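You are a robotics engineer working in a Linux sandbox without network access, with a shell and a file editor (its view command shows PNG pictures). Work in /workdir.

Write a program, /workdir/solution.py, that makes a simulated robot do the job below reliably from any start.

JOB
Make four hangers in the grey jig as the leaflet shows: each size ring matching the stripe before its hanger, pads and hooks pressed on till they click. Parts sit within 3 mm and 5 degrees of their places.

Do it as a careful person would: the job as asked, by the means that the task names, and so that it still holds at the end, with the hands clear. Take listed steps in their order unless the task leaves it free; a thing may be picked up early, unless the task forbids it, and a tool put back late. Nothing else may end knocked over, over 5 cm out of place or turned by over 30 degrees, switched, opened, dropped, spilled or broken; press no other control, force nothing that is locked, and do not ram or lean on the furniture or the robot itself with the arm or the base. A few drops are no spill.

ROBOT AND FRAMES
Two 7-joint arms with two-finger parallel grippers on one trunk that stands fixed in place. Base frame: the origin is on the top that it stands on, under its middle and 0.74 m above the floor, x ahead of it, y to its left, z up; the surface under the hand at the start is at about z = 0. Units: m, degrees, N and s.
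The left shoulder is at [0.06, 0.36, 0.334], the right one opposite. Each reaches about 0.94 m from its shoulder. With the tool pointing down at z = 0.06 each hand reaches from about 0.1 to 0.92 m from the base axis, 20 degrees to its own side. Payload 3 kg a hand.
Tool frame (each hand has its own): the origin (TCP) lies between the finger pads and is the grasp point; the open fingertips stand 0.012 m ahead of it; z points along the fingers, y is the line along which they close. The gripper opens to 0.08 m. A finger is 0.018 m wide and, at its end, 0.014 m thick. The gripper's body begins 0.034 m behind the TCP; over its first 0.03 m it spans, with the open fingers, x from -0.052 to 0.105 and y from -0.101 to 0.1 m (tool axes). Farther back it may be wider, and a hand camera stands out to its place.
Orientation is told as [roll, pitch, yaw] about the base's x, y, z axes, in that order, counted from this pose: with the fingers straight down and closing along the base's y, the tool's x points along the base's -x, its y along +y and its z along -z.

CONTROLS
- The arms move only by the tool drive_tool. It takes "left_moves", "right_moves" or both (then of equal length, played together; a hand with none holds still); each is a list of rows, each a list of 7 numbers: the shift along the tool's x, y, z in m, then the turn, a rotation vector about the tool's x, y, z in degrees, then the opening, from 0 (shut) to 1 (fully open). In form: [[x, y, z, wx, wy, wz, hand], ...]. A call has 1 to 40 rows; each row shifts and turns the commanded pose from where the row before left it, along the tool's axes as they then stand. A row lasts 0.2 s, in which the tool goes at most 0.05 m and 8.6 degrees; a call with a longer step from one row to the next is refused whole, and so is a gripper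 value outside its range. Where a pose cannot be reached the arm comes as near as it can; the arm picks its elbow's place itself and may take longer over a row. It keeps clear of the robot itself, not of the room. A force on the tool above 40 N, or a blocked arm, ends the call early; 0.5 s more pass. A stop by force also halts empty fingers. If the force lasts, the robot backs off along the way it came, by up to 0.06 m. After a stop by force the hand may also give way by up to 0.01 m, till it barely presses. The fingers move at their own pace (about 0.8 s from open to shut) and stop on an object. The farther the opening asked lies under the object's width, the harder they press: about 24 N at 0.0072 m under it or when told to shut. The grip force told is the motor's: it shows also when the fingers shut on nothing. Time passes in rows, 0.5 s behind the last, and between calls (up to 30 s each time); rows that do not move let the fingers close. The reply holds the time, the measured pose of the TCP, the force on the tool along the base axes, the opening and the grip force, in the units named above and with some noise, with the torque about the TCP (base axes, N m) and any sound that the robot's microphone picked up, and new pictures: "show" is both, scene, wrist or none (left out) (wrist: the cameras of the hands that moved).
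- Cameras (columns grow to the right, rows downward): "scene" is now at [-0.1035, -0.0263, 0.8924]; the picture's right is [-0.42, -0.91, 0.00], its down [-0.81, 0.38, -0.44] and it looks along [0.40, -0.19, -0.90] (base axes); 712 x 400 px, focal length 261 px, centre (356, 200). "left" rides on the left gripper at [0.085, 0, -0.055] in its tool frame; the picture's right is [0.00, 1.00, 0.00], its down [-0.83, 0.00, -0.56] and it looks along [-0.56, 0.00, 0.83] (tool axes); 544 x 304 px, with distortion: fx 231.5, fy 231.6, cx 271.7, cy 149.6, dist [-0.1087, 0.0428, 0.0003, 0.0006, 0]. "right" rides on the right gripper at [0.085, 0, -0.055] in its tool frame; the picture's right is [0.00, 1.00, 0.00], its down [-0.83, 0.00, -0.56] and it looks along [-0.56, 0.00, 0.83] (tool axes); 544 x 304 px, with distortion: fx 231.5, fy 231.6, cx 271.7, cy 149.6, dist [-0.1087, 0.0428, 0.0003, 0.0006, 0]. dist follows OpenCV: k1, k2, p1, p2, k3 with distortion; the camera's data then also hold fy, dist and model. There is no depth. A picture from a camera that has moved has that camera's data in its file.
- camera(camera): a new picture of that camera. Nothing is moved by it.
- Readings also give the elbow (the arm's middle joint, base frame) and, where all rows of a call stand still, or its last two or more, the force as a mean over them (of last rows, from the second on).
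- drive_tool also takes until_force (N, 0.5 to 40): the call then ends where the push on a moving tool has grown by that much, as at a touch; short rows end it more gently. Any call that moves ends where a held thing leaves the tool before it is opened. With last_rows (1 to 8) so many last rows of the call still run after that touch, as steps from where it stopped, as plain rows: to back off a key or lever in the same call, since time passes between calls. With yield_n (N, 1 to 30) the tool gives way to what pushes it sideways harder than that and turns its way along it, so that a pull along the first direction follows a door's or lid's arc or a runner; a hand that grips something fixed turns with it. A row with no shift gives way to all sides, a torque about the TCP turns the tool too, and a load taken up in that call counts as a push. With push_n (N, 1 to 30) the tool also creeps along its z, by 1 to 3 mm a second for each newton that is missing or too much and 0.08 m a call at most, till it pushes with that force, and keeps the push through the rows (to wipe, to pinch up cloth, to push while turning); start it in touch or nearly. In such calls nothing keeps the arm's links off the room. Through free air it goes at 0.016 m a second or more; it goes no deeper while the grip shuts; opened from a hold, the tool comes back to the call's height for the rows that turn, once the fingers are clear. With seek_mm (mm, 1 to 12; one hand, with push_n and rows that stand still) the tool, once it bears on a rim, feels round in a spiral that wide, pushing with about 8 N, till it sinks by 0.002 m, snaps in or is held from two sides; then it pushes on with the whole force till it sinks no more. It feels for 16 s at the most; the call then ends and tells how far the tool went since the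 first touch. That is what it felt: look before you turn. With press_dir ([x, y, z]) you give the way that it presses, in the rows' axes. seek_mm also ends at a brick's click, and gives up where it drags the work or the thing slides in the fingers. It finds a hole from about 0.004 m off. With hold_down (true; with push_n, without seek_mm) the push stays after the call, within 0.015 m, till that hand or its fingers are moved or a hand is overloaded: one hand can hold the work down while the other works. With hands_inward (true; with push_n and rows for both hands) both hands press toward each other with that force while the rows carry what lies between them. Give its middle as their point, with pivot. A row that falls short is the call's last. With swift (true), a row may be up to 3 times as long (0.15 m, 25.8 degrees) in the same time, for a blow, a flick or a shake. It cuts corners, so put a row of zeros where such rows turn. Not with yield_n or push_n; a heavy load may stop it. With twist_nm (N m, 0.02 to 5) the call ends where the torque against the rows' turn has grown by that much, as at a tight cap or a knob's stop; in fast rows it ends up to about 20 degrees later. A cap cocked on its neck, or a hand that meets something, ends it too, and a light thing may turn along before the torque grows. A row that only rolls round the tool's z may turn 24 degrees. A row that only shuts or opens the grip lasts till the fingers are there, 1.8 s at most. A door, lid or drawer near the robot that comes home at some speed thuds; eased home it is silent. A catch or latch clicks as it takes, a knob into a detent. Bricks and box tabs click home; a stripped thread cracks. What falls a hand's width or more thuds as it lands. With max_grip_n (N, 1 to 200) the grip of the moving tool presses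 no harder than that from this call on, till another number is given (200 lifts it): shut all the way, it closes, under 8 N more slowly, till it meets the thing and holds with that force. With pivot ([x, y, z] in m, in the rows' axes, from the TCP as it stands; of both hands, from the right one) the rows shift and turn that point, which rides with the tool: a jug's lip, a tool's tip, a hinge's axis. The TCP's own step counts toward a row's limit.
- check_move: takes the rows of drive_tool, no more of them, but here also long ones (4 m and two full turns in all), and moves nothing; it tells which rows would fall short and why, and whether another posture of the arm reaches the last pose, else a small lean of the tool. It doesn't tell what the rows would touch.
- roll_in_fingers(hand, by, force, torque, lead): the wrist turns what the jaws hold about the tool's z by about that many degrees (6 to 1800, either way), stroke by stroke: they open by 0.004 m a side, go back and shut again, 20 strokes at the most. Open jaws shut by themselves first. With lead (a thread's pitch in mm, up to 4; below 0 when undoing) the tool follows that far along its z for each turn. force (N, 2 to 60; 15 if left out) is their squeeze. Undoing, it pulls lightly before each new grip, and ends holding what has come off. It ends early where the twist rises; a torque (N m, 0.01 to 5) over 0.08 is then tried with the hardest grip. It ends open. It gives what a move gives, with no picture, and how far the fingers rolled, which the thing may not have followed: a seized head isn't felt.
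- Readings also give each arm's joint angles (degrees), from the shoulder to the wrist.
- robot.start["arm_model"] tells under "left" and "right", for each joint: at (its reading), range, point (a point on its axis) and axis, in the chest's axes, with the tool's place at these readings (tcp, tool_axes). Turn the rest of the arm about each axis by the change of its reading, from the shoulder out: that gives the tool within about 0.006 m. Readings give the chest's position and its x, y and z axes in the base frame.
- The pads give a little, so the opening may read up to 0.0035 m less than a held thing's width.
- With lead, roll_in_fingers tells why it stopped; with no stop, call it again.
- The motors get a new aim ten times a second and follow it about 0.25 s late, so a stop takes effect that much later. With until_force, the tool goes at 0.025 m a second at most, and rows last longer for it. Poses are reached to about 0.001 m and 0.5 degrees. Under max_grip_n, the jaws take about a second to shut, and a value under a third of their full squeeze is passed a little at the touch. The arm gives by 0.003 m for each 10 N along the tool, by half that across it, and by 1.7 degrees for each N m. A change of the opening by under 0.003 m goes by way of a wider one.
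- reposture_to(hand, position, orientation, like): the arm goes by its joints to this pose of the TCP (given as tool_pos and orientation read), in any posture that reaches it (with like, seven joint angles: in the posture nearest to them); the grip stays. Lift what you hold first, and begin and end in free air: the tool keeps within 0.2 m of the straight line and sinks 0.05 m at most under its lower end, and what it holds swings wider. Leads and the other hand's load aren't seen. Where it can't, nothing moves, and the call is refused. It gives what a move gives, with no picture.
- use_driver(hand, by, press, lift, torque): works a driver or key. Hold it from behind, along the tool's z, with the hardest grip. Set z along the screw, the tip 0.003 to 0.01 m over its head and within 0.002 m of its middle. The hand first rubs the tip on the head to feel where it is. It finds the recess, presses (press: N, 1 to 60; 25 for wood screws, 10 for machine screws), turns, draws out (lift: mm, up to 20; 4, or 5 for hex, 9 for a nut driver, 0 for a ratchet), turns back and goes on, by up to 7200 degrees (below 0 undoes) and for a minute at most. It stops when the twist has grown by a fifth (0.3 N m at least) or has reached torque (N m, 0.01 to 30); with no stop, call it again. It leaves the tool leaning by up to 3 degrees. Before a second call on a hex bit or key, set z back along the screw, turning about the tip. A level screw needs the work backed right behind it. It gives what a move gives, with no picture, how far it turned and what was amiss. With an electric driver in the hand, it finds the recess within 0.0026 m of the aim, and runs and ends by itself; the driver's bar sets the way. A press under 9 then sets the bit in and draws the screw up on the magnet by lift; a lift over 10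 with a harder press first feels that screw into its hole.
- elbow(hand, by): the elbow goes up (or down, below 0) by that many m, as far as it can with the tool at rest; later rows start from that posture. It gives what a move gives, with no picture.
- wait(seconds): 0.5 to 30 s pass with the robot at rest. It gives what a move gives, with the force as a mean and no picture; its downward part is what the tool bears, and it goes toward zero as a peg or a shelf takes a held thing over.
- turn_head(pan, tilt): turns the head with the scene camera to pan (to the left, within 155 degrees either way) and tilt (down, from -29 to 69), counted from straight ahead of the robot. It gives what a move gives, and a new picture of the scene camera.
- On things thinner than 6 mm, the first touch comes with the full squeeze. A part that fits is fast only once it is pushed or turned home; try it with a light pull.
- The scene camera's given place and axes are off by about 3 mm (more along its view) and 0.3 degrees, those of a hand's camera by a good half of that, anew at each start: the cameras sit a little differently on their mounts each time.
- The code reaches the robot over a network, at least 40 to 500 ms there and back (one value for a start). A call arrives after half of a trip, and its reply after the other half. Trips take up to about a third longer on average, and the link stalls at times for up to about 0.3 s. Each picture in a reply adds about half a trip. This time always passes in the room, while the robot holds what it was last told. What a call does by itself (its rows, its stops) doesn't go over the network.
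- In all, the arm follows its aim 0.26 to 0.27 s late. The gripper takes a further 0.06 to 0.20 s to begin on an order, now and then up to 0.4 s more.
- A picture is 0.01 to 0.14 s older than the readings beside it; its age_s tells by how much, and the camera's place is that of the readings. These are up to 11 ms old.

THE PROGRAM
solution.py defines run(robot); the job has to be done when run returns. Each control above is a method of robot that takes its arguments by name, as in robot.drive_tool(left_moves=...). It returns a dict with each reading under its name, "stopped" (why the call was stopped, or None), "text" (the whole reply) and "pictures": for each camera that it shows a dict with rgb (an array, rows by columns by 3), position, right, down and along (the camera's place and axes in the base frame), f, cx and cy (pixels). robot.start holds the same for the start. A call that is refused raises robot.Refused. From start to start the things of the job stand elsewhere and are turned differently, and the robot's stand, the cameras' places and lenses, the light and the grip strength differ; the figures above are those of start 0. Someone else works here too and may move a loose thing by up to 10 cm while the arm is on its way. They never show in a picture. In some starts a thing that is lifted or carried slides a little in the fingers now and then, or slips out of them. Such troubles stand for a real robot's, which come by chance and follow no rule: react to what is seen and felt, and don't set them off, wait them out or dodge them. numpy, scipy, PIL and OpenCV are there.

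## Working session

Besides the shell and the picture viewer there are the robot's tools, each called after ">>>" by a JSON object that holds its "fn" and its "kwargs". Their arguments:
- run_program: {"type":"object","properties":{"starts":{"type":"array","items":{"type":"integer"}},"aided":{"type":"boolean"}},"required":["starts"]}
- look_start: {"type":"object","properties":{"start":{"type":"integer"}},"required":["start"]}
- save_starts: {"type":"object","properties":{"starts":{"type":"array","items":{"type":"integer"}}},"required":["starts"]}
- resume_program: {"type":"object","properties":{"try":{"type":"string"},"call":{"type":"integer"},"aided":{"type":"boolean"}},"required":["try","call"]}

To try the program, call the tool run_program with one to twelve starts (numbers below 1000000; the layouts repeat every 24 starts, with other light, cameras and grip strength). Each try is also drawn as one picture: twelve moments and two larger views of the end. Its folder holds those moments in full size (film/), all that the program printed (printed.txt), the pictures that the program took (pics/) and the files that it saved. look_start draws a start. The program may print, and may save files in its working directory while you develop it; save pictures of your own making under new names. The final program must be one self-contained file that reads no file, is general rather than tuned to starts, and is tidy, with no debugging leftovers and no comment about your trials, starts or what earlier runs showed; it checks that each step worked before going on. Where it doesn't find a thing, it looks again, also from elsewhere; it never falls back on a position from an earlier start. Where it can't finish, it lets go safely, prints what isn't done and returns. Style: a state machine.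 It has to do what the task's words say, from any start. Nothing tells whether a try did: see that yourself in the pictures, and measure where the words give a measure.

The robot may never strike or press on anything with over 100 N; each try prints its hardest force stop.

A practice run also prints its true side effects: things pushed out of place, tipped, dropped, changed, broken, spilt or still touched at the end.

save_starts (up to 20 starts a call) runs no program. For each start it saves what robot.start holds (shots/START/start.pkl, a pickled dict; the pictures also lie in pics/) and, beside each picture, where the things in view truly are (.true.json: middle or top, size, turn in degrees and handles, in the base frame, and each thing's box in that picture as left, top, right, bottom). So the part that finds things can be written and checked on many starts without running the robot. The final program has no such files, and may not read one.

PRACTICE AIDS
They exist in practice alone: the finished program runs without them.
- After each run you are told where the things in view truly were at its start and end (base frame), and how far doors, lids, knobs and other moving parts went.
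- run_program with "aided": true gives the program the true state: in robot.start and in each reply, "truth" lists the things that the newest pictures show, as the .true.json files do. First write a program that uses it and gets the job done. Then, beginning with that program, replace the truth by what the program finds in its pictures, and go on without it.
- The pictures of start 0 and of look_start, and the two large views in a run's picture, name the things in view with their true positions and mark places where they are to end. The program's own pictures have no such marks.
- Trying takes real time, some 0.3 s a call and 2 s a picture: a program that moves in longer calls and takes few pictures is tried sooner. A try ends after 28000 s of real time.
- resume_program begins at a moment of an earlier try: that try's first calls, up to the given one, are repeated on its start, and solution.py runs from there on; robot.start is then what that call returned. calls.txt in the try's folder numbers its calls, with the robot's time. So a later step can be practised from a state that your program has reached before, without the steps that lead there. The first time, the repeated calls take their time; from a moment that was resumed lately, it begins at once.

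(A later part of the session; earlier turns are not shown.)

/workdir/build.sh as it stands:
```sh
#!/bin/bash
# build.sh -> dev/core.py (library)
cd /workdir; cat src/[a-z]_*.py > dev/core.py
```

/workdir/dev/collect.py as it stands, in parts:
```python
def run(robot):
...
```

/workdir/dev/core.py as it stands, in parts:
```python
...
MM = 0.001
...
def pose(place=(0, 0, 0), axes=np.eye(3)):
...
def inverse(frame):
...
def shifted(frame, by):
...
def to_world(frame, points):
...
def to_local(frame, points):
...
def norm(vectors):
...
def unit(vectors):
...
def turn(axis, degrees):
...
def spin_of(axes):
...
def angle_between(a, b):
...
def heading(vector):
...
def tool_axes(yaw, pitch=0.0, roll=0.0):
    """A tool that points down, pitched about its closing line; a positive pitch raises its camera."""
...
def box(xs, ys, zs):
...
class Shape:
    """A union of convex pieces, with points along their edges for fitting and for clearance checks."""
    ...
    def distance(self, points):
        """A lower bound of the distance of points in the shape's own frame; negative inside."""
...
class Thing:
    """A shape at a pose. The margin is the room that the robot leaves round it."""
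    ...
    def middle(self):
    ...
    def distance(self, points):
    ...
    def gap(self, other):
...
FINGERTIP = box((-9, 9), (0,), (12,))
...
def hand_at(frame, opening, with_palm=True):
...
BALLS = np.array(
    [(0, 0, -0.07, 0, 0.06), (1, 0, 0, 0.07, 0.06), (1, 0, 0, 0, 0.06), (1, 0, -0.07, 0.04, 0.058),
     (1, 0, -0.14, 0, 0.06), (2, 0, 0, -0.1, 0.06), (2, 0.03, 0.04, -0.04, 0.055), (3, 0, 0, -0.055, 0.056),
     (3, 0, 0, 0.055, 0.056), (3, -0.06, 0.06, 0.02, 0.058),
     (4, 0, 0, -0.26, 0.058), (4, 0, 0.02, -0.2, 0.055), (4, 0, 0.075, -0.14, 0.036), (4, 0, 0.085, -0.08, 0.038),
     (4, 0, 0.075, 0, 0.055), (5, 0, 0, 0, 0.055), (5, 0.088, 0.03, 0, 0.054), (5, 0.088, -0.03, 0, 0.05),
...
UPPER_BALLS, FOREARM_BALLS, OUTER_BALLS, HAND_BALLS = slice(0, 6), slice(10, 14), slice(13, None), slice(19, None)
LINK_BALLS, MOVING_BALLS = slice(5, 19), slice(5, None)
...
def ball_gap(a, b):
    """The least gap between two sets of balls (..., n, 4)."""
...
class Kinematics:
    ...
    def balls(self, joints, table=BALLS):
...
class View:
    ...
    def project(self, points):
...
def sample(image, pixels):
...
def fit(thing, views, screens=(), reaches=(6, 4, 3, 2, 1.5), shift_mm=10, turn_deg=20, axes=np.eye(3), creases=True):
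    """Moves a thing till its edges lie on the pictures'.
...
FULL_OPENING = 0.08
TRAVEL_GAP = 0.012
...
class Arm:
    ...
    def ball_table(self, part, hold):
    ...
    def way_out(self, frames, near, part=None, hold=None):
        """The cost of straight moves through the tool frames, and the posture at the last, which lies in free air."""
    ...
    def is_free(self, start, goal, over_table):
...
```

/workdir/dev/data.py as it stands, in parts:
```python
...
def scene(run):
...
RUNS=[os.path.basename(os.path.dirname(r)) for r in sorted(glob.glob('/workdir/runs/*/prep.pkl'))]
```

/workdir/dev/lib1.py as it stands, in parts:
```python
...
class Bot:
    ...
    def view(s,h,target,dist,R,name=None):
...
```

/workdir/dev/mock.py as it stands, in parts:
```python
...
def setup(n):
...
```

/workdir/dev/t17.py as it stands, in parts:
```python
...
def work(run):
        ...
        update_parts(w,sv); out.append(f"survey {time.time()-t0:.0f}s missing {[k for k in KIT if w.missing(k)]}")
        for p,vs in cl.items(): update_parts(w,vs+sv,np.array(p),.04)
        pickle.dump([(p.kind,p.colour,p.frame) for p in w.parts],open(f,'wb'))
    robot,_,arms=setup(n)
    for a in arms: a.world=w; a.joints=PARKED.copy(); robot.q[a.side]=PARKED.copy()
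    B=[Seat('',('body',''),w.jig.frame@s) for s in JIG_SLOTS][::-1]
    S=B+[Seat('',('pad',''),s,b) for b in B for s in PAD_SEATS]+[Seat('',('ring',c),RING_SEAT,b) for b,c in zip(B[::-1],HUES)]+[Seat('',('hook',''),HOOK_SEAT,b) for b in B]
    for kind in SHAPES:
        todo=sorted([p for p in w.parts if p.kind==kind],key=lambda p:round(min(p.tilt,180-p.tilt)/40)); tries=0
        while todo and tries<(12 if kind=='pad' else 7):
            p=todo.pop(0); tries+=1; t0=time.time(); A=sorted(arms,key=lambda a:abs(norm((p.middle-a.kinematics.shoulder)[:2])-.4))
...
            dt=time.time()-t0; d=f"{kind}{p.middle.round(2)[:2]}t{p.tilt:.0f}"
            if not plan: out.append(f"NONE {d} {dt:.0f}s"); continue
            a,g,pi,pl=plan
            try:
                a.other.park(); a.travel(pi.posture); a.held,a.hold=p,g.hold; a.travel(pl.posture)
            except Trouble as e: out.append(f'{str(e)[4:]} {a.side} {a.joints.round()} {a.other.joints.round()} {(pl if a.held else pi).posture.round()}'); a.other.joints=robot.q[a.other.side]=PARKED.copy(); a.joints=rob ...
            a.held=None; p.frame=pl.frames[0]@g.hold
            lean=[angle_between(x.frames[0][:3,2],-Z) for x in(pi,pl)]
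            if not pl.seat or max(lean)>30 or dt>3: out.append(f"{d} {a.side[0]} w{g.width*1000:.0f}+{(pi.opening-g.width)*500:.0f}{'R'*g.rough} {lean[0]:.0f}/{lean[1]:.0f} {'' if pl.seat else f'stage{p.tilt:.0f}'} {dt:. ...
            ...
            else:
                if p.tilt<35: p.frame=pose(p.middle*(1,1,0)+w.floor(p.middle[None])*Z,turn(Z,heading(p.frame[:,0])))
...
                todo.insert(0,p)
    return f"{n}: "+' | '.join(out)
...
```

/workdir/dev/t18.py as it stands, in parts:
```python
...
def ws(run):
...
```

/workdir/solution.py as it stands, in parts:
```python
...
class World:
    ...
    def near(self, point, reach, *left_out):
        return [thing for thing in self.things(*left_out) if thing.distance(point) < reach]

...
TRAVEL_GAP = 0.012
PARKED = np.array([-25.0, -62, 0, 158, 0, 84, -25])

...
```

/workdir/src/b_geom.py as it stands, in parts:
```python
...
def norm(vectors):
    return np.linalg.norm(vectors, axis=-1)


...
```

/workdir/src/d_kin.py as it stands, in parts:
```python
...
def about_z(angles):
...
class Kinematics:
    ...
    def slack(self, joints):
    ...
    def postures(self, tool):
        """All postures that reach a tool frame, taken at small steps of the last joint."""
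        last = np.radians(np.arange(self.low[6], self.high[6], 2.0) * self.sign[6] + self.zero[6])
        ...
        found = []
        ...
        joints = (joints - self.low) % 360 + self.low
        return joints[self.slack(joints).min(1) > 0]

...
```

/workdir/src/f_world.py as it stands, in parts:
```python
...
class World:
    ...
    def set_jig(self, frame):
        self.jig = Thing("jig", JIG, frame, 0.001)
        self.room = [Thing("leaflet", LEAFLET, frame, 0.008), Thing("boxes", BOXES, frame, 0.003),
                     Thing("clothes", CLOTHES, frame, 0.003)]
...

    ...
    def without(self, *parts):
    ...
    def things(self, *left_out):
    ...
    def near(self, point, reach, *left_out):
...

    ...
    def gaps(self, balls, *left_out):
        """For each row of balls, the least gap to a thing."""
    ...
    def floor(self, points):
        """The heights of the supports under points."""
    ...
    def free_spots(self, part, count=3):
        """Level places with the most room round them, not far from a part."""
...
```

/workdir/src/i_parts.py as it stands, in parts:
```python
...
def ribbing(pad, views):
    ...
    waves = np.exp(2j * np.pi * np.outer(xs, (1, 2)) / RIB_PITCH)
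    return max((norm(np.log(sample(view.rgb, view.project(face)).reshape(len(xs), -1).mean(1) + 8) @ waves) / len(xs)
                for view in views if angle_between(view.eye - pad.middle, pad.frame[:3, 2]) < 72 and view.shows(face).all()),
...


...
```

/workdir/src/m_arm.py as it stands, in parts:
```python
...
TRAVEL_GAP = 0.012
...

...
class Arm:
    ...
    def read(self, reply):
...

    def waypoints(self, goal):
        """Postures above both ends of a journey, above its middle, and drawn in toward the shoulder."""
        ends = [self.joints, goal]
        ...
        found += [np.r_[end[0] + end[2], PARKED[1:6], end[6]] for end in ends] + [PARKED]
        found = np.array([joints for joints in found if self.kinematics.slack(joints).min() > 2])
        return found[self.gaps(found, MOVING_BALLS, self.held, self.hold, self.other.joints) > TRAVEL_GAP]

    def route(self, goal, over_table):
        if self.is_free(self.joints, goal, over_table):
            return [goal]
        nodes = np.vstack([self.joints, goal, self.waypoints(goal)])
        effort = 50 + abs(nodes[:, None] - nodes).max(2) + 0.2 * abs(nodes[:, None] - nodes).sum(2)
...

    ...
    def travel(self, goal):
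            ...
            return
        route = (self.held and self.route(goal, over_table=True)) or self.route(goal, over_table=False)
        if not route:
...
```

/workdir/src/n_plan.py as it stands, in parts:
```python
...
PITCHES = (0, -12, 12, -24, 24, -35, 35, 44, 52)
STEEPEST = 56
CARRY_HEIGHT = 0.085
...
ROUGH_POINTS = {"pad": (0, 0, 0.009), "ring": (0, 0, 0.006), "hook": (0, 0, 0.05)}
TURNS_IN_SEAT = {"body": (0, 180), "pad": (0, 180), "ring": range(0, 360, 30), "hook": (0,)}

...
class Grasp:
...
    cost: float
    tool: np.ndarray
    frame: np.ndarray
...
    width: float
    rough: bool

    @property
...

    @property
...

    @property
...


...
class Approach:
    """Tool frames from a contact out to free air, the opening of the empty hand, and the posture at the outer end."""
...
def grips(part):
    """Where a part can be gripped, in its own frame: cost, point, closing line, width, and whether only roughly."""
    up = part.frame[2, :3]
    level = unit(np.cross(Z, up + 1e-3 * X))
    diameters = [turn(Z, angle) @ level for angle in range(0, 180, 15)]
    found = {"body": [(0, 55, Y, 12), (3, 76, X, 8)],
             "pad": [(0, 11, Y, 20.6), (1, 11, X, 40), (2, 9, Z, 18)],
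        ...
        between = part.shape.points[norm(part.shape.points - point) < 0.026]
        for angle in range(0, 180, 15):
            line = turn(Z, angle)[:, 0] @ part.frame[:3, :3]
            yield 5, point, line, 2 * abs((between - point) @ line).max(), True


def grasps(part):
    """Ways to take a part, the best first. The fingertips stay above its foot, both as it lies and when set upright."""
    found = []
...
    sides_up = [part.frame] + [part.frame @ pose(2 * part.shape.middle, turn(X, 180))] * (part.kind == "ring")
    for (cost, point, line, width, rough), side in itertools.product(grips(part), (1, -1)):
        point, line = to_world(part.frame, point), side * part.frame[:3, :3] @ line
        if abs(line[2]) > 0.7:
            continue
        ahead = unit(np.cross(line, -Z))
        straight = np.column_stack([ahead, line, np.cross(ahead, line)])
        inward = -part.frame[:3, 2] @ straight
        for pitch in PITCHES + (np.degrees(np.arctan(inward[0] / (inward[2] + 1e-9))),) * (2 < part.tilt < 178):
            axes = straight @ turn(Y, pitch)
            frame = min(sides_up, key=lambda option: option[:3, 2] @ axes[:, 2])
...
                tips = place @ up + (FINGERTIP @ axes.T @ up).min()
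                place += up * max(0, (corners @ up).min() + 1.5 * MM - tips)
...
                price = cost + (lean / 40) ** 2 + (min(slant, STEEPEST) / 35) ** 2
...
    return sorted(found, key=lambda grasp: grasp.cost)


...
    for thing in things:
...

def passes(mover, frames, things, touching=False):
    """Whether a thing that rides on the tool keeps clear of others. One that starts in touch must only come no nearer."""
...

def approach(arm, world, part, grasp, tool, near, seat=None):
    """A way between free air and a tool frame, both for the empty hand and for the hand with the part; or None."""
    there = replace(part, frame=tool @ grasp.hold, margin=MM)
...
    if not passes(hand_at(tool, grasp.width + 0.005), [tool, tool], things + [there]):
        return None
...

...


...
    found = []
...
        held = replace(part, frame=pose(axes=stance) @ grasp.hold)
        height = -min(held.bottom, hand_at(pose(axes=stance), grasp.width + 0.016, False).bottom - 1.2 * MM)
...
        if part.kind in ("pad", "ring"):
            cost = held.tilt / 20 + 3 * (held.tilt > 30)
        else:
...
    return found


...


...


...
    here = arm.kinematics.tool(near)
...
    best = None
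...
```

```bash
cd /workdir && python - <<'E'
p='src/n_plan.py'; s=open(p).read()
a=s.index('ROUGH_POINTS = {'); b=s.index('def passes(')
s=s[:a]+'''def grasps(part):
    """Ways to take a part, the best first. The fingertips stay above its foot, both as it lies and when set upright."""
    found = []
    corners = to_world(part.frame, part.shape.corners)
    sides_up = [part.frame] + [part.frame @ pose(2 * part.shape.middle, turn(X, 180))] * (part.kind == "ring")
    for (cost, point, line, width, rough), side in itertools.product(grips(part), (1, -1)):
        point, line = to_world(part.frame, point), side * part.frame[:3, :3] @ line
        if abs(line[2]) > 0.7:
            continue
        ahead = unit(np.cross(line, -Z))
        straight = np.column_stack([ahead, line, np.cross(ahead, line)])
        inward = -part.frame[:3, 2] @ straight
        for pitch in PITCHES + (np.degrees(np.arctan(inward[0] / (inward[2] + 1e-9))),) * (2 < part.tilt < 178):
            axes = straight @ turn(Y, pitch)
            frame = min(sides_up, key=lambda option: option[:3, 2] @ axes[:, 2])
            lean, slant = angle_between(-axes[:, 2], Z), angle_between(-axes[:, 2], frame[:3, 2])
            place = point.copy()
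            for up in [Z] + [frame[:3, 2]] * (slant < STEEPEST and not rough):
                tips = place @ up + (FINGERTIP @ axes.T @ up).min()
                place += up * max(0, (corners @ up).min() + 1.5 * MM - tips)
            if lean < STEEPEST:
                price = cost + (lean / 40) ** 2 + (min(slant, STEEPEST) / 35) ** 2
                found.append(Grasp(price, pose(place, axes), frame, point, width, rough))
    return sorted(found, key=lambda grasp: grasp.cost)


def eased(grasp, things):
    """The grasp, shifted within the finger pads as little as gives the hand room; or None."""
    ahead = unit(grasp.tool[:3, 0] * (1, 1, 0))
    shifts = np.array([aside * ahead + lift * Z for aside in (0, -2.5, 2.5, -5, 5, -8, 8) for lift in (0, 2, 4.5, 7)]) * MM
    across, _, deep = to_local(grasp.tool, grasp.point - shifts).T
    costs = norm(shifts) / 0.005 + 400 * (np.maximum(deep - 0.009, 0) + np.maximum(abs(across) - 0.006, 0))
    usable = (abs(across) < 0.0085) & (deep < 0.0115)
    points = to_world(grasp.tool, hand_at(grasp.tool, grasp.width + 0.005).shape.corners)
    for thing in things:
        if usable.any():
            usable[usable] = thing.distance(points + shifts[usable, None]).min(1) > thing.margin
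    while usable.any():
        index = np.where(usable, costs, np.inf).argmin()
        hand = hand_at(shifted(grasp.tool, shifts[index]), grasp.width + 0.005)
        lack = next((lack for lack in (thing.margin - hand.gap(thing) for thing in things) if lack > 0), None)
        if lack is None:
            return replace(grasp, cost=grasp.cost + costs[index], tool=hand.frame)
        usable &= norm(shifts - shifts[index]) > 2 * lack
    return None


'''+s[b:]
s=s.replace('TURNS_IN_SEAT =','ROUGH_POINTS = {"pad": (0, 0, 0.009), "ring": (0, 0, 0.006), "hook": (0, 0, 0.05)}\nTURNS_IN_SEAT =')
s=s.replace('''    """The tool's frame on a part, the part's frame in the tool's, and its width there. A rough grasp may turn the part."""
    cost: float
    tool: np.ndarray
    hold: np.ndarray
    width: float
    rough: bool
''','''    """The frames of tool and part, the point gripped and the part's width there. A rough grasp may turn the part."""
    cost: float
    tool: np.ndarray
    frame: np.ndarray
    point: np.ndarray
    width: float
    rough: bool

    @property
    def hold(self):
        return inverse(self.tool) @ self.frame

    @property
    def slant(self):
        return angle_between(-self.tool[:3, 2], self.frame[:3, 2])

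    @property
    def can_seat(self):
        return self.slant < STEEPEST and not self.rough
''')
s=s.replace('''    things = sorted(world.near(tool[:3, 3], 0.2, part), key=lambda thing: thing.distance(tool[:3, 3]))\n''','''    things = world.near(tool[:3, 3], 0.2, part)\n''')
a=s.index('def goals(')
s=s[:a]+'''def seat_goals(part, grasp, seats):
    """Tool frames, with their cost and seat, that put a held part into one of the seats."""
    return [(0.1 * rank, seat.frame @ pose(axes=turn(Z, yaw)) @ inverse(grasp.hold), seat)
            for rank, seat in enumerate(seats) for yaw in TURNS_IN_SEAT[part.kind] if grasp.can_seat]


def spot_goals(part, grasp, spots):
    """Tool frames, with their cost, that set a held part down on one of the spots, as near to upright as may be."""
    found = []
    rightable = grasp.slant < (3 if grasp.rough and part.kind == "hook" else STEEPEST)
    for stance in [grasp.hold[:3, :3].T] * rightable + [tool_axes(0, pitch) for pitch in (0, -33, 25, 50)]:
        held = replace(part, frame=pose(axes=stance) @ grasp.hold)
        height = -min(held.bottom, hand_at(pose(axes=stance), grasp.width + 0.016, False).bottom - 1.2 * MM)
        fall = height + held.bottom
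        if part.kind in ("pad", "ring"):
            cost = held.tilt / 20 + 3 * (held.tilt > 30)
        else:
            cost = 0 if held.tilt < 1 and fall < MM else 6 + (1 - abs(held.frame[2, 1])) * 5
        found += [(cost + fall / 0.004 + rank / 2, pose(spot + height * Z, turn(Z, yaw) @ stance), None)
                  for rank, spot in enumerate(spots) for yaw in range(0, 360, 45)]
    return found


def plan_picking(arm, world, part, grasp):
    """The eased grasp and its approach, or None."""
    grasp = eased(grasp, world.near(grasp.point, 0.2, part))
    picking = grasp and approach(arm, world, part, grasp, grasp.tool, arm.joints)
    return picking and (grasp, picking)


def can_take_again(arm, world, part):
    """Whether a part that is set down so can then be taken in a way that suits its seat."""
    suited = [grasp for grasp in grasps(part) if grasp.can_seat][:2]
    return any(plan_picking(hand, world, part, grasp) for grasp in suited for hand in (arm, arm.other))


def plan_placing(arm, world, part, grasp, goals, near, limit=np.inf):
    """The cheapest approach that brings a held part to one of the goals; or None."""
    here = arm.kinematics.tool(near)
    options = [(cost + norm(spin_of(inverse(here) @ tool)) / 5, tool, seat) for cost, tool, seat in goals]
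    best = None
    for cost, tool, seat in sorted(options, key=lambda option: option[0])[:32]:
        if cost + EASY_APPROACH > limit:
            break
        placing = approach(arm, world, part, grasp, tool, near, seat)
        if placing and cost + placing.cost < limit:
            if not seat and not can_take_again(arm, world.without(part), replace(part, frame=tool @ grasp.hold)):
                cost += 5
            if cost + placing.cost < limit:
                best = replace(placing, cost=cost + placing.cost)
                limit = best.cost
    return best


def plan_transfer(arms, world, part, goals_for):
    """The arm, the grasp and the two approaches that bring a part to one of its goals most easily; or None."""
    best, limit, patience = None, 40, 12
    for planned in grasps(part):
        if planned.cost + 2 * EASY_APPROACH > limit or patience <= 0:
            break
        least = min((cost for cost, _, _ in goals_for(planned)), default=np.inf)
        for rank, arm in enumerate(arms):
            taken = planned.cost + rank + least + 2 * EASY_APPROACH < limit and plan_picking(arm, world, part, planned)
            if taken:
                grasp, picking = taken
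                spent = grasp.cost + rank + picking.cost
                placing = plan_placing(arm, world, part, grasp, goals_for(grasp), picking.posture, limit - spent)
                patience -= 1 if best else 0.3
                if placing:
                    best, limit = (arm, grasp, picking, placing), spent + placing.cost
    return best


'''
s=s.replace('CARRY_HEIGHT = 0.085\n','CARRY_HEIGHT = 0.085\nEASY_APPROACH = 1.7\n')
open(p,'w').write(s)
p='src/f_world.py'; s=open(p).read()
s=s.replace('''        return [thing for thing in self.things(*left_out) if thing.distance(point) < reach]''','''        distances = {thing: thing.distance(point) for thing in self.things(*left_out)}
        return sorted((thing for thing in distances if distances[thing] < reach), key=distances.get)''')
open(p,'w').write(s)
p='src/m_arm.py'; s=open(p).read()
s=s.replace("PARKED = np.array([-25.0, -62, 0, 158, 0, 84, -25])","PARKED = np.array([-60.0, -40, 0, 150, 0, 70, -45])"); open(p,'w').write(s)
p='dev/t17.py'; s=open(p).read()
s=s.replace('''            plan=plan_transfer(A,w,p,[s for s in S if not s.part and s.name==p.name],[]) or plan_transfer(A,w,p,[],w.free_spots(p))''','''            seats=[s for s in S if not s.part and s.name==p.name]; plan=plan_transfer(A,w,p,lambda g:seat_goals(p,g,seats))
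            if not plan: sp=w.free_spots(p); plan=plan_transfer(A,w,p,lambda g:spot_goals(p,g,sp))''')
s=s.replace("tries<16","tries<(12 if kind=='pad' else 7)")
s=s.replace("                todo.insert(0,p)","""                elif kind=='hook':
                    R=turn(Z,heading(p.frame[:,2])+90)@turn(X,96); p.frame=pose(p.frame[:3,3],R); p.frame[2,3]+=w.floor(p.middle[None])[0]-p.bottom
                todo.insert(0,p)""")
s=s.replace("except Trouble as e: out.append(str(e))","except Trouble as e: out.append(f'{str(e)[4:]} {a.side} {a.joints.round()} {a.other.joints.round()} {(pl if a.held else pi).posture.round()}'); a.other.joints=robot.q[a.other.side]=PARKED.copy(); a.joints=robot.q[a.side]=pl.posture")
open(p,'w').write(s)
E
./build.sh; cd dev; export OMP_NUM_THREADS=1 OPENBLAS_NUM_THREADS=1; python - <<'E'
from t17 import *
import cProfile,pstats
for n in (0,1):
    robot,w,arms=setup(n); print([ (a.kinematics.tool(PARKED)[:3,3], a.gaps(PARKED,MOVING_BALLS)) for a in arms])
cProfile.run("print(work('013_start22'))",'/tmp/p'); pstats.Stats('/tmp/p').sort_stats('cumtime').print_stats(28)
E
```

```text
[(array([0.229, 0.652, 0.368]), array([0.05])), (array([ 0.229, -0.652,  0.368]), array([0.05]))]
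[(array([0.228, 0.652, 0.368]), array([0.05])), (array([ 0.228, -0.652,  0.368]), array([0.05]))]
22: pad[ 0.46 -0.2 ]t0 r w38+8R 12/12 stage0 1s | pad[ 0.2  -0.23]t90 l w40+8 24/50 stage16 2s | right arm has no free path right [-60. -40.   0. 150.   0.  70. -45.] [-60. -40.   0. 150.   0.  70. -45.] [-137.  -39. -146.  110.  -14.   36.  107.] | left arm has no free path left [-60. -40.   0. 150.   0.  70. -45.] [-60. -40.   0. 150.   0.  70. -45.] [ -73.   -1.   43.  164.    2.   16. -161.] | NONE ring[0.49 0.4 ]t91 1s | hook[ 0.17 -0.3 ]t0 l w5+8 35/35  0s | hook[ 0.48 -0.29]t0 l w38+8R 0/0 stage0 4s | left arm has no free path left [71. 37. -2. 92.  1. 50. 69.] [-60. -40.   0. 150.   0.  70. -45.] [  38.   46.   40.   91.  -33.   56. -195.] | hook[ 0.18 -0.33]t96 l w16+8 24/25 stage95 3s | hook[ 0.26 -0.23]t96 l w16+8 0/0 stage96 1s | hook[ 0.26 -0.21]t96 l w16+8 0/0 stage96 1s
Tue Dec 22 14:55:08 2026    /tmp/p

         18590633 function calls (18590342 primitive calls) in 28.020 seconds

   Ordered by: cumulative time
   List reduced from 349 to 28 due to restriction <28>

   ncalls  tottime  percall  cumtime  percall filename:lineno(function)
        1    0.000    0.000   28.045   28.045 {built-in method builtins.exec}
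        1    0.001    0.001   28.045   28.045 <string>:1(<module>)
        1    0.003    0.003   28.044   28.044 /workdir/dev/t17.py:5(work)
       32    0.020    0.001   22.298    0.697 /workdir/dev/core.py:1490(plan_transfer)
      651    0.036    0.000   12.750    0.020 /workdir/dev/core.py:1412(approach)
     2526    0.011    0.000   12.330    0.005 /workdir/dev/core.py:1459(plan_picking)
       84    0.010    0.000    7.113    0.085 /workdir/dev/core.py:1472(plan_placing)
     2012    0.216    0.000    6.182    0.003 /workdir/dev/core.py:1394(passes)
   247497    1.751    0.000    5.361    0.000 /workdir/dev/core.py:148(distance)
     1514    0.023    0.000    5.320    0.004 /workdir/dev/core.py:1106(gaps)
    47277    0.643    0.000    5.214    0.000 /workdir/dev/core.py:202(gap)
       54    0.001    0.000    5.067    0.094 /workdir/dev/core.py:1179(travel)
       52    0.009    0.000    4.993    0.096 /workdir/dev/core.py:1158(route)
      507    0.022    0.000    4.943    0.010 /workdir/dev/core.py:1119(way_out)
  1095103    4.560    0.000    4.560    0.000 {method 'reduce' of 'numpy.ufunc' objects}
     1513    0.105    0.000    3.986    0.003 /workdir/dev/core.py:413(follow)
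     4129    1.055    0.000    3.659    0.001 /workdir/dev/core.py:580(gaps)
   203067    0.131    0.000    3.589    0.000 /workdir/dev/core.py:196(distance)
   353487    0.245    0.000    3.416    0.000 /workdir/dev/core.py:48(norm)
      567    0.013    0.000    3.139    0.006 /workdir/dev/core.py:1134(is_free)
     2526    0.375    0.000    3.123    0.001 /workdir/dev/core.py:1373(eased)
    11484    0.209    0.000    2.932    0.000 /workdir/dev/core.py:427(step_toward)
     1554    0.002    0.000    2.852    0.002 /workdir/dev/t17.py:22(<lambda>)
     1554    0.505    0.000    2.850    0.002 /workdir/dev/core.py:1442(spot_goals)
   249281    2.704    0.000    2.704    0.000 {method 'reduceat' of 'numpy.ufunc' objects}
       35    0.005    0.000    2.639    0.075 /workdir/dev/core.py:1466(can_take_again)
    20043    0.596    0.000    2.359    0.000 /workdir/dev/core.py:368(frames)
```

```bash
cd /workdir && python - <<'E'
p='src/n_plan.py'; s=open(p).read()
s=s.replace('''        found += [(cost + fall / 0.004 + rank / 2, pose(spot + height * Z, turn(Z, yaw) @ stance), None)
                  for rank, spot in enumerate(spots) for yaw in range(0, 360, 45)]''','''        tools = about_z(np.radians(range(0, 360, 45))) @ pose(height * Z - held.middle * (X + Y), stance)
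        found += [(cost + fall / 0.004 + rank / 2, tool, None) for rank, spot in enumerate(spots) for tool in pose(spot) @ tools]''')
s=s.replace('''    for planned in grasps(part):
        if planned.cost + 2 * EASY_APPROACH > limit or patience <= 0:
            break
        least = min((cost for cost, _, _ in goals_for(planned)), default=np.inf)
        for rank, arm in enumerate(arms):
            taken = planned.cost + rank + least + 2 * EASY_APPROACH < limit and plan_picking(arm, world, part, planned)
''','''    options = [(grasp.cost + min((goal[0] for goal in goals_for(grasp)), default=np.inf), grasp) for grasp in grasps(part)]
    for least, planned in sorted(options, key=lambda option: option[0]):
        for rank, arm in enumerate(arms):
            taken = patience > 0 and least + rank + 2 * EASY_APPROACH < limit and plan_picking(arm, world, part, planned)
''')
open(p,'w').write(s)
p='src/b_geom.py'; s=open(p).read()
s=s.replace("    return np.linalg.norm(vectors, axis=-1)","    return np.sqrt(np.square(vectors).sum(-1))"); open(p,'w').write(s)
p='src/i_parts.py'; s=open(p).read()
s=s.replace("norm(np.log(sample(view.rgb, view.project(face)).reshape(len(xs), -1).mean(1) + 8) @ waves)","norm(abs(np.log(sample(view.rgb, view.project(face)).reshape(len(xs), -1).mean(1) + 8) @ waves))"); open(p,'w').write(s)
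p='src/d_kin.py'; s=open(p).read()
s=s.replace("        return joints[self.slack(joints).min(1) > 0]","        return joints[(self.slack(joints).min(1) > 0) & (abs(joints[:, 2]) < 90)]")
s=s.replace('"""All postures that reach a tool frame, taken at small steps of the last joint."""','"""The postures with an untwisted upper arm that reach a tool frame, at small steps of the last joint."""')
open(p,'w').write(s)
p='src/m_arm.py'; s=open(p).read()
s=s.replace('''    def waypoints(self, goal):
        """Postures above both ends of a journey, above its middle, and drawn in toward the shoulder."""''','''    def waypoints(self, goal, extra):
        """Postures above both ends of a journey, above its middle, drawn in toward the shoulder, and some at random."""''')
s=s.replace('''        found = np.array([joints for joints in found if''','''        random = np.random.default_rng(0)
        found += list(random.choice(np.array(found), extra) + random.normal(size=(extra, 7)) * (20, 15, 10, 20, 20, 20, 40))
        found = np.array([joints for joints in found if''')
s=s.replace("def route(self, goal, over_table):","def route(self, goal, over_table=False, extra=0):").replace("self.waypoints(goal)])","self.waypoints(goal, extra)])")
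s=s.replace("or self.route(goal, over_table=False)","or self.route(goal) or self.route(goal, extra=120)")
open(p,'w').write(s)
E
./build.sh; cd dev; export OMP_NUM_THREADS=1 OPENBLAS_NUM_THREADS=1; python - <<'E'
from t18 import *
for run,k,xy in(('013_start22','ring',(.49,.4)),('013_start5','ring',(.49,.35)),('013_start16','ring',(.48,.28))):
    w,arms,sv,cl=ws(run); w.parts=[p for p in w.parts if p.kind!='body']; p=min(w.parts,key=lambda p:norm(p.middle[:2]-xy)); print(p.middle,p.frame[:3,2],[(t.kind,round(p.gap(t),4)) for t in w.near(p.middle,.05,p)])
    n=0
    for g in grasps(p):
        e=eased(g,w.near(g.point,.2,p))
        if e and n<5: n+=1; print(' ',round(e.cost,1),e.tool[:3,2],e.tool[:3,0],e.width,round(e.slant),to_local(e.tool,e.point),bool(approach(arms[0],w,p,e,e.tool,PARKED)))
E
```

```text
[0.488 0.401 0.01 ] [-0.988  0.155 -0.021] [('boxes', np.float64(-0.0006)), ('table', np.float64(-0.0007)), ('rack', np.float64(0.0099)), ('clothes', np.float64(0.037))]
[0.486 0.354 0.012] [-0.998  0.054 -0.011] [('boxes', np.float64(0.0021)), ('table', np.float64(0.0008)), ('rack', np.float64(0.0095)), ('clothes', np.float64(0.0357))]
  9.5 [ 0.407 -0.    -0.914] [-0.914  0.    -0.407] 0.022436082288898054 67 [-0.005  0.     0.008] True
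[0.482 0.275 0.006] [0. 0. 1.] [('table', np.float64(0.0)), ('rack', np.float64(0.0011)), ('boxes', np.float64(0.0022))]
  8.8 [ 0.574 -0.    -0.819] [ 0.819 -0.     0.574] 0.02191857441518779 35 [-0.002 -0.     0.011] True
  9.6 [ 0.695 -0.    -0.719] [ 0.719 -0.     0.695] 0.02191857441518779 44 [-0.004 -0.     0.011] True
```

```bash
cd /workdir && python - <<'E'
p='src/n_plan.py'; s=open(p).read()
s=s.replace('''    up = part.frame[2, :3]
    level = unit(np.cross(Z, up + 1e-3 * X))
    diameters = [turn(Z, angle) @ level for angle in range(0, 180, 15)]
''','''    level_lines = [turn(Z, angle)[:, 0] @ part.frame[:3, :3] for angle in range(0, 180, 15)]
    diameters = list(unit(np.cross(Z, level_lines))) if abs(part.tilt - 90) > 30 else []
    if abs(part.tilt - 90) < 85:
        diameters += [turn(Z, angle) @ unit(np.cross(Z, part.frame[2, :3])) for angle in (0, -20, 20)]
''')
s=s.replace('''        for angle in range(0, 180, 15):
            line = turn(Z, angle)[:, 0] @ part.frame[:3, :3]
            yield''','''        for line in level_lines:
            yield''')
open(p,'w').write(s)
p='src/f_world.py'; s=open(p).read(); s=s.replace('BOXES, frame, 0.003','BOXES, frame, 0.0015'); open(p,'w').write(s)
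E
./build.sh; cd dev; export OMP_NUM_THREADS=1 OPENBLAS_NUM_THREADS=1; python - <<'E'
from t18 import *
for run in RUNS:
    w,sv,cl=scene(run); o=[]
    for side in(1,-1):
        t=Thing('',Shape([box((161,173),(237*side,602*side),(0,60))],8),w.jig.frame); fit(t,sv+[v for vs in cl.values() for v in vs],reaches=(3,2,2,1.5),shift_mm=(3,.1,3),turn_deg=(.01,.01,1)); d=inverse(w.jig.frame)@t.frame
        o.append((d[[0,2],3]*1000).round(1).tolist()+[round(float(heading(d[:,0])),2)])
    print(o,end=' ')
E
time timeout 500 python t17.py
```

```text
[[0.1, -0.1, 0.03], [0.1, -0.1, 0.03]] [[-0.0, 0.7, 0.03], [-2.0, -0.2, 0.28]] [[0.0, 0.3, 0.03], [-0.8, 0.7, 0.09]] [[0.6, 1.1, 0.07], [-0.8, -0.4, 0.12]] [[0.1, -0.4, -0.0], [-1.4, 0.6, 0.1]] [[0.2, 0.2, 0.06], [-0.6, 0.2, 0.04]] [[2.3, -0.6, 0.19], [0.4, 0.2, -0.0]] [[0.9, 0.3, 0.15], [0.1, 0.5, -0.04]] [[0.5, -1.1, 0.03], [0.0, 0.1, 0.03]] [[0.4, 0.2, 0.08], [-0.5, 1.0, 0.07]] [[-0.0, -0.1, 0.0], [-0.6, -0.8, 0.11]] [[0.0, 0.1, 0.0], [-0.3, -1.9, 0.03]] [[0.8, -0.3, 0.05], [0.4, 0.8, -0.16]] 8: NONE pad[ 0.36 -0.58]t0 2s | pad[ 0.47 -0.53]t0 r w33+8R 12/12 stage0 1s | hook[ 0.37 -0.55]t76 r w16+8 44/32  0s
0: pad[ 0.18 -0.31]t0 l w26+8R 24/24 stage0 2s | pad[ 0.43 -0.55]t0 r w40+8 24/24 stage0 1s | pad[ 0.16 -0.44]t0 r w21+8 52/52  0s | pad[ 0.16 -0.14]t0 l w21+8 0/0 stage0 1s | ring[0.21 0.27]t27 r w22+8 15/38  1s | right arm has no free path right [-60. -40.   0. 150.   0.  70. -45.] [-60. -40.   0. 150.   0.  70. -45.] [  7.   8. -15. 151.  95.  11.  65.]
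1: body[0.3  0.45]t0 l w12+8 35/35  1s | pad[ 0.13 -0.21]t0 l w40+8 12/12 stage0 1s | pad[ 0.45 -0.04]t90 r w40+8 0/33 stage57 1s | pad[ 0.34 -0.09]t57 r w40+8 35/22 stage0 1s | left arm has no free path left [  35.   -5.   11.  153.  -10.   55. -195.] [-60. -40.   0. 150.   0.  70. -45.] [  24.   43.   49.  124.  -46.   15. -196.]
15: pad[0.17 0.04]t0 r w40+8 0/0 stage0 1s | pad[ 0.45 -0.23]t33 r w40+8 1/33 stage0 1s | pad[ 0.46 -0.31]t21 r w48+8R 12/33 stage11 1s | hook[ 0.18 -0.2 ]t96 l w16+8 44/25 stage77 1s | hook[ 0.16 -0.17]t96 l w16+8 44/25 stage77 0s | hook[ 0.16 -0.17]t96 l w16+8 44/25 stage77 0s | hook[ 0.16 -0.17]t96 l w16+8 44/25 stage77 0s
16: pad[ 0.16 -0.11]t0 l w40+8 0/0 stage0 2s | pad[ 0.4  -0.28]t3 l w40+8 3/0 stage0 2s | pad[ 0.3  -0.53]t90 r w40+8 44/33 stage13 1s | hook[ 0.14 -0.54]t96 r w16+8 52/50 stage94 0s | hook[ 0.14 -0.55]t96 r w16+8 52/50 stage94 0s | hook[ 0.14 -0.55]t96 r w16+8 52/50 stage94 0s | hook[ 0.14 -0.55]t96 r w16+8 52/50 stage94 0s | hook[ 0.14 -0.55]t96 r w16+8 52/50 stage94 0s
19: pad[ 0.39 -0.55]t0 r w40+8 12/25 stage13 2s | pad[ 0.18 -0.37]t0 l w39+8R 35/25 stage10 3s | pad[ 0.18 -0.17]t3 l w40+8 3/0 stage0 1s | left arm has no free path left [-60. -40.   0. 150.   0.  70. -45.] [-60. -40.   0. 150.   0.  70. -45.] [-20.  18.  77. 158. 135. -25. -81.] | hook[ 0.16 -0.25]t0 l w32+8R 24/25 stage49 8s | hook[ 0.28 -0.42]t96 r w16+8 35/33 stage98 2s | hook[ 0.28 -0.43]t96 r w16+8 35/33 stage98 2s | hook[ 0.28 -0.43]t96 r w16+8 35/33 stage98 2s | hook[ 0.28 -0.43]t96 r w16+8 35/33 stage98 2s | hook[ 0.28 -0.43]t96 r w16+8 35/33 stage98 2s
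21: body[0.3  0.44]t0 l w12+8 35/35  1s | pad[ 0.41 -0.15]t0 r w40+8 12/12 stage0 2s | pad[ 0.19 -0.34]t0 r w43+5R 12/12 stage0 2s | pad[ 0.46 -0.05]t22 r w47+8R 12/0 stage16 0s | ring[0.17 0.38]t0 l w22+8 44/44  1s | ring[0.21 0.51]t0 l w22+8 35/35  1s | ring[0.48 0.52]t35 l w22+8 24/33 stage26 2s
22: pad[ 0.46 -0.2 ]t0 r w38+8R 12/12 stage0 1s | pad[ 0.2  -0.23]t90 l w40+8 44/33 stage13 1s | ring[0.49 0.4 ]t91 l w24+8R 24/50 stage19 1s | hook[ 0.17 -0.3 ]t0 l w5+8 35/35  0s | hook[ 0.48 -0.29]t0 l w38+8R 0/0 stage0 2s | hook[ 0.18 -0.33]t96 l w16+8 24/25 stage95 2s | hook[ 0.28 -0.25]t96 l w16+8 0/0 stage96 1s | hook[ 0.28 -0.25]t96 l w16+8 0/0 stage96 1s
3: pad[ 0.26 -0.48]t0 r w21+8 44/44  1s | pad[ 0.45 -0.44]t16 r w44+8R 0/33 stage17 1s | pad[ 0.14 -0.21]t3 l w40+5 12/9 stage0 1s | right arm has no free path right [-17. -32.  55. 159.  37.  47.  97.] [-60. -40.   0. 150.   0.  70. -45.] [-76.  20.  37. 152. -32.  -8. -11.] | hook[ 0.48 -0.58]t0 r w16+19 24/24 stage0 1s | hook[ 0.28 -0.64]t96 r w16+8 52/50 stage94 0s | hook[ 0.28 -0.67]t96 r w16+8 52/50 stage94 0s | hook[ 0.28 -0.67]t96 r w16+8 52/50 stage94 0s
4: pad[ 0.18 -0.24]t0 l w40+8 12/12 stage0 1s | pad[ 0.45 -0.57]t31 r w40+8 0/31 stage0 1s | left arm has no free path left [ 49.  72.  47.  62. -13.  47. 107.] [-60. -40.   0. 150.   0.  70. -45.] [  28.   83.   85.  126. -111.  126.  -32.] | pad[ 0.2  -0.44]t90 l w40+5 35/50 stage75 2s | left arm has no free path left [  28.   83.   85.  126. -111.  126.  -32.] [-60. -40.   0. 150.   0.  70. -45.] [ 36.  28.  41. 129.  24.  42.  55.] | pad[ 0.1  -0.15]t75 l w40+8 35/33 stage7 1s | hook[ 0.18 -0.49]t0 r w5+8 35/35  1s
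5: pad[ 0.18 -0.44]t0 r w44+8R 12/33 stage21 4s | pad[ 0.2  -0.26]t23 r w40+2 12/35 stage0 1s | ring[0.18 0.39]t0 l w22+8 35/35  1s | ring[0.49 0.35]t91 l w22+5 24/50 stage17 0s | hook[ 0.18 -0.4 ]t96 l w39+8R 24/25 stage97 4s | hook[ 0.28 -0.35]t96 r w16+8 52/50 stage94 0s | hook[ 0.28 -0.35]t96 r w16+8 52/50 stage94 0s | hook[ 0.28 -0.35]t96 r w16+8 52/50 stage94 0s
6: NONE pad[ 0.17 -0.34]t0 1s | pad[ 0.06 -0.5 ]t0 r w40+8 12/12 stage0 4s | pad[ 0.21 -0.25]t22 l w40+8 12/34 stage0 1s | left arm has no free path left [-60. -40.   0. 150.   0.  70. -45.] [-60. -40.   0. 150.   0.  70. -45.] [-129.   35.   95.  171.  -38.   72.   29.] | ring[0.16 0.39]t0 l w22+8 44/44  1s | right arm has no free path right [ 43.  -5.   4. 144. -10.  51. -36.] [-60. -40.   0. 150.   0.  70. -45.] [  6.  -8. -40. 170.   5.  59.   9.] | hook[ 0.19 -0.4 ]t0 r w16+8 44/44 stage0 4s | hook[ 0.47 -0.4 ]t53 r w16+8 0/50 stage103 1s | hook[ 0.3  -0.41]t96 r w16+8 52/50 stage94 0s | hook[ 0.3  -0.41]t96 r w16+8 52/50 stage94 0s
9: pad[0.16 0.03]t0 r w41+8R 0/0 stage0 1s | pad[ 0.42 -0.14]t0 r w40+8 12/12 stage0 2s | pad[ 0.47 -0.22]t0 r w44+2R 35/35 stage0 2s | ring[0.21 0.31]t32 l w22+8 10/30  1s | hook[ 0.48 -0.35]t0 r w36+8R 0/0 stage0 3s
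real	2m55.211s
user	5m41.387s
sys	0m1.227s
```

```bash
cd /workdir/dev; export OMP_NUM_THREADS=1 OPENBLAS_NUM_THREADS=1; python - <<'E'
from t18 import *
def why(a,q):
    b=a.kinematics.balls(q); o=a.other.kinematics.balls(PARKED)
    return (np.array([a.world.gaps(b[:,MOVING_BALLS]),ball_gap(b,o)-.02,ball_gap(b[:,UPPER_BALLS],b[:,OUTER_BALLS]),ball_gap(b[:,FOREARM_BALLS],b[:,HAND_BALLS])+TRAVEL_GAP]).min(1)*1000).round()
for run,s,q in(('013_start0',1,[7,8,-15,151,95,11,65]),('013_start1',0,[24,43,49,124,-46,15,-196]),('013_start3',1,[-76,20,37,152,-32,-8,-11]),('013_start6',1,[6,-8,-40,170,5,59,9])):
    w,arms,sv,cl=ws(run); a=arms[s]; q=np.array(q,float); print(a.kinematics.tool(q)[:3,3],why(a,q),why(a,np.linspace(PARKED,q,40)))
    W=a.waypoints(q,120); print(len(W),sum(a.is_free(x,q,False) for x in W),sum(a.is_free(PARKED,x,False) for x in W))
w,arms,sv,cl=ws('013_start3'); p=min(w.parts,key=lambda p:norm(p.middle[:2]-(.28,-.64)))
for g in grasps(p):
    if g.can_seat:
        e=eased(g,w.near(g.point,.2,p)); h=hand_at(g.tool,g.width+.005)
        print(round(g.cost,1),round(g.slant),g.tool[:3,1],to_local(g.tool,g.point),bool(e),[(t.kind,round(h.gap(t)*1000,1)) for t in w.near(g.point,.05)])
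E
```

```text
[ 0.465 -0.471  0.104] [ 11. 409. 198. 141.] [ 11. 291. 198. 102.]
101 0 101
[ 0.166 -0.236  0.104] [ 11.  35. 317. 145.] [-23.  35. 204. 110.]
75 0 68
[ 0.483 -0.577  0.105] [ 14. 481. 128. 113.] [  8. 291. 128. 102.]
110 36 109
[ 0.21  -0.421  0.102] [ 11. 419.  84. 150.] [ 11. 291.  84. 102.]
105 0 105
5.3 44 [ 0.941 -0.338  0.   ] [-0.002 -0.     0.008] True [('hook', np.float64(2.7)), ('table', np.float64(1.6)), ('board', np.float64(3.0))]
5.4 52 [ 0.941 -0.338  0.   ] [-0.001  0.     0.008] True [('hook', np.float64(2.7)), ('table', np.float64(1.7)), ('board', np.float64(2.7))]
5.5 45 [ 0.871 -0.353  0.34 ] [-0.001 -0.002  0.007] False [('hook', np.float64(0.6)), ('table', np.float64(-9.5)), ('board', np.float64(-1.4))]
5.5 45 [ 0.897 -0.283 -0.34 ] [-0.001  0.002  0.007] False [('hook', np.float64(0.5)), ('table', np.float64(-9.5)), ('board', np.float64(7.1))]
5.7 53 [ 0.897 -0.283 -0.34 ] [-0.001  0.002  0.007] False [('hook', np.float64(0.4)), ('table', np.float64(-6.7)), ('board', np.float64(7.0))]
5.7 53 [ 0.871 -0.353  0.34 ] [-0.001 -0.002  0.007] False [('hook', np.float64(0.4)), ('table', np.float64(-6.7)), ('board', np.float64(-1.7))]
```

```bash
cd /workdir && python - <<'E'
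p='src/n_plan.py'; s=open(p).read()
a=s.index('def approach('); b=s.index('def seat_goals(')
s=s[:a]+'''def hover_above(arm, world, part, there, hold, frame):
    """The lowest tool frame above another from which the hand can travel, with the part or leaving it there."""
    balls = arm.ball_table(part, hold)[HAND_BALLS]
    lowest = max(CARRY_HEIGHT - replace(part, frame=frame @ hold).bottom, 0.005)
    for rise in (0, 0.015, 0.035, 0.06, 0.09, 0.12):
        hover = shifted(frame, (lowest + rise) * Z)
        centres = to_world(hover, balls[:, 1:4])
        beside_part = (there.distance(centres) - balls[:, 4])[:len(BALLS[HAND_BALLS])]
        if min(world.gaps(np.column_stack([centres, balls[:, 4]]), part), beside_part.min()) > TRAVEL_GAP + 0.004:
            return hover
    return None


def approach(arm, world, part, grasp, tool, near, seat=None):
    """A way between free air and a tool frame, both for the empty hand and for the hand with the part; or None."""
    there = replace(part, frame=tool @ grasp.hold, margin=MM)
    things = world.near(tool[:3, 3], 0.2, part)
    if not passes(hand_at(tool, grasp.width + 0.005), [tool, tool], things + [there]):
        return None
    for way in [seat.frame[:3, 2]] if seat else [unit(Z - tool[:3, 1] * tool[2, 1]), -tool[:3, 2]]:
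        frames = [tool, shifted(tool, 0.035 * way)]
        frames.append(hover_above(arm, world, part, there, grasp.hold, frames[1]))
        if frames[2] is None or not passes(there, frames, [t for t in things if not (seat and t.gap(there) < MM)], True):
            continue
        for cost, play in ((0, 0.008), (0.7, 0.0045), (1, 0.019), (2, 0.0025)):
            opening = grasp.width + 2 * play
            if opening < FULL_OPENING and passes(hand_at(tool, opening), frames, things + [there]):
                effort, posture = arm.way_out(frames, near, part, grasp.hold)
                return None if posture is None else Approach(cost + effort / 3, frames, opening, posture, seat)
    return None


'''+s[b:]
s=s.replace("for pitch in (0, -33, 25, 50)]","for pitch in (0, -33, -36, 25, 50)]")
s=s.replace("cost = 0 if held.tilt < 1 and fall < MM else 6 + (1 - abs(held.frame[2, 1])) * 5","cost = held.tilt / 4 if held.tilt < 10 and fall < MM else 7 + (1 - abs(held.frame[2, 1])) * 5")
s=s.replace("for angle in (0, -20, 20)]","for angle in (0, -10, 10)]")
open(p,'w').write(s)
E
sed -i 's/key=lambda p:round(min(p.tilt,180-p.tilt)\/40))/key=lambda p:-round(min(p.tilt,180-p.tilt)\/40))/' dev/t17.py
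./build.sh; cd dev; export OMP_NUM_THREADS=1 OPENBLAS_NUM_THREADS=1; time timeout 500 python t17.py | tr '|' '\n' | grep -E 'hook|NONE|path|^[0-9]' | tr '\n' '|'
```

```text
8: NONE pad[ 0.36 -0.58]t0 2s | hook[ 0.37 -0.55]t76 r w16+8 45/32  1s|0: pad[ 0.18 -0.31]t0 l w26+8R 24/24 stage0 2s |1: body[0.3  0.45]t0 l w12+8 35/35  1s |15: pad[ 0.45 -0.23]t33 r w40+8 1/33 stage0 1s | hook[ 0.18 -0.2 ]t96 l w16+8 24/33 stage87 1s | hook[ 0.34 -0.21]t96 r w16+8 52/36 stage8 1s|16: pad[ 0.3  -0.53]t90 r w40+8 24/50 stage16 2s | hook[ 0.14 -0.54]t96 r w40+8R 52/36 stage9 4s | hook[ 0.18 -0.44]t96 r w16+8 44/50 stage90 1s | hook[ 0.1  -0.57]t96 r w16+8 35/36 stage95 3s | hook[ 0.1  -0.57]t96 r w16+8 35/36 stage95 2s | hook[ 0.1  -0.57]t96 r w16+8 35/36 stage95 2s | hook[ 0.1  -0.57]t96 r w16+8 35/36 stage95 2s|19: pad[ 0.39 -0.55]t0 r w40+8 12/25 stage13 2s | left arm has no free path left [-60. -40.   0. 150.   0.  70. -45.] [-60. -40.   0. 150.   0.  70. -45.] [-20.  18.  77. 158. 135. -25. -81.] | hook[ 0.44 -0.6 ]t87 r w16+8 45/36 stage7 1s | hook[ 0.16 -0.25]t0 l w33+8R 35/33 stage2 6s|21: body[0.3  0.44]t0 l w12+8 35/35  1s |22: pad[ 0.2  -0.23]t90 l w40+8 24/50 stage16 1s | hook[ 0.18 -0.33]t96 l w16+8 24/36 stage84 1s | hook[ 0.34 -0.25]t96 r w16+8 0/25 stage71 1s | hook[ 0.34 -0.25]t96 r w16+8 0/25 stage71 1s | hook[ 0.34 -0.25]t96 r w16+8 0/25 stage71 1s | hook[ 0.34 -0.25]t96 r w16+8 0/25 stage71 1s | hook[ 0.34 -0.25]t96 r w16+8 0/25 stage71 1s | hook[ 0.34 -0.25]t96 r w16+8 0/25 stage71 1s|3: pad[ 0.26 -0.48]t0 r w21+8 44/44  1s | hook[ 0.28 -0.64]t96 r w16+8 52/36 stage8 1s | hook[ 0.48 -0.58]t0 r w16+19 24/24 stage0 2s|4: pad[ 0.2  -0.44]t90 r w40+8 52/50 stage92 3s | hook[ 0.18 -0.49]t0 r w5+8 35/35  0s|5: pad[ 0.2  -0.26]t23 r w40+2 12/35 stage0 1s | NONE ring[0.18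 0.39]t0 3s | hook[ 0.18 -0.4 ]t96 l w39+8R 24/25 stage97 3s | hook[ 0.28 -0.31]t96 r w16+3 53/36 stage8 3s|6: pad[ 0.21 -0.25]t22 l w40+8 12/34 stage0 1s | left arm has no free path left [-60. -40.   0. 150.   0.  70. -45.] [-60. -40.   0. 150.   0.  70. -45.] [-129.   35.   95.  171.  -38.   72.   29.] | hook[ 0.47 -0.4 ]t53 r w16+8 11/53  0s | hook[ 0.19 -0.4 ]t0 r w16+8 44/44 stage0 3s|9: pad[0.16 0.03]t0 r w41+8R 0/0 stage0 1s | hook[ 0.48 -0.35]t0 r w36+8R 0/0 stage0 3s|
real	3m8.422s
user	5m56.504s
sys	0m1.516s
```

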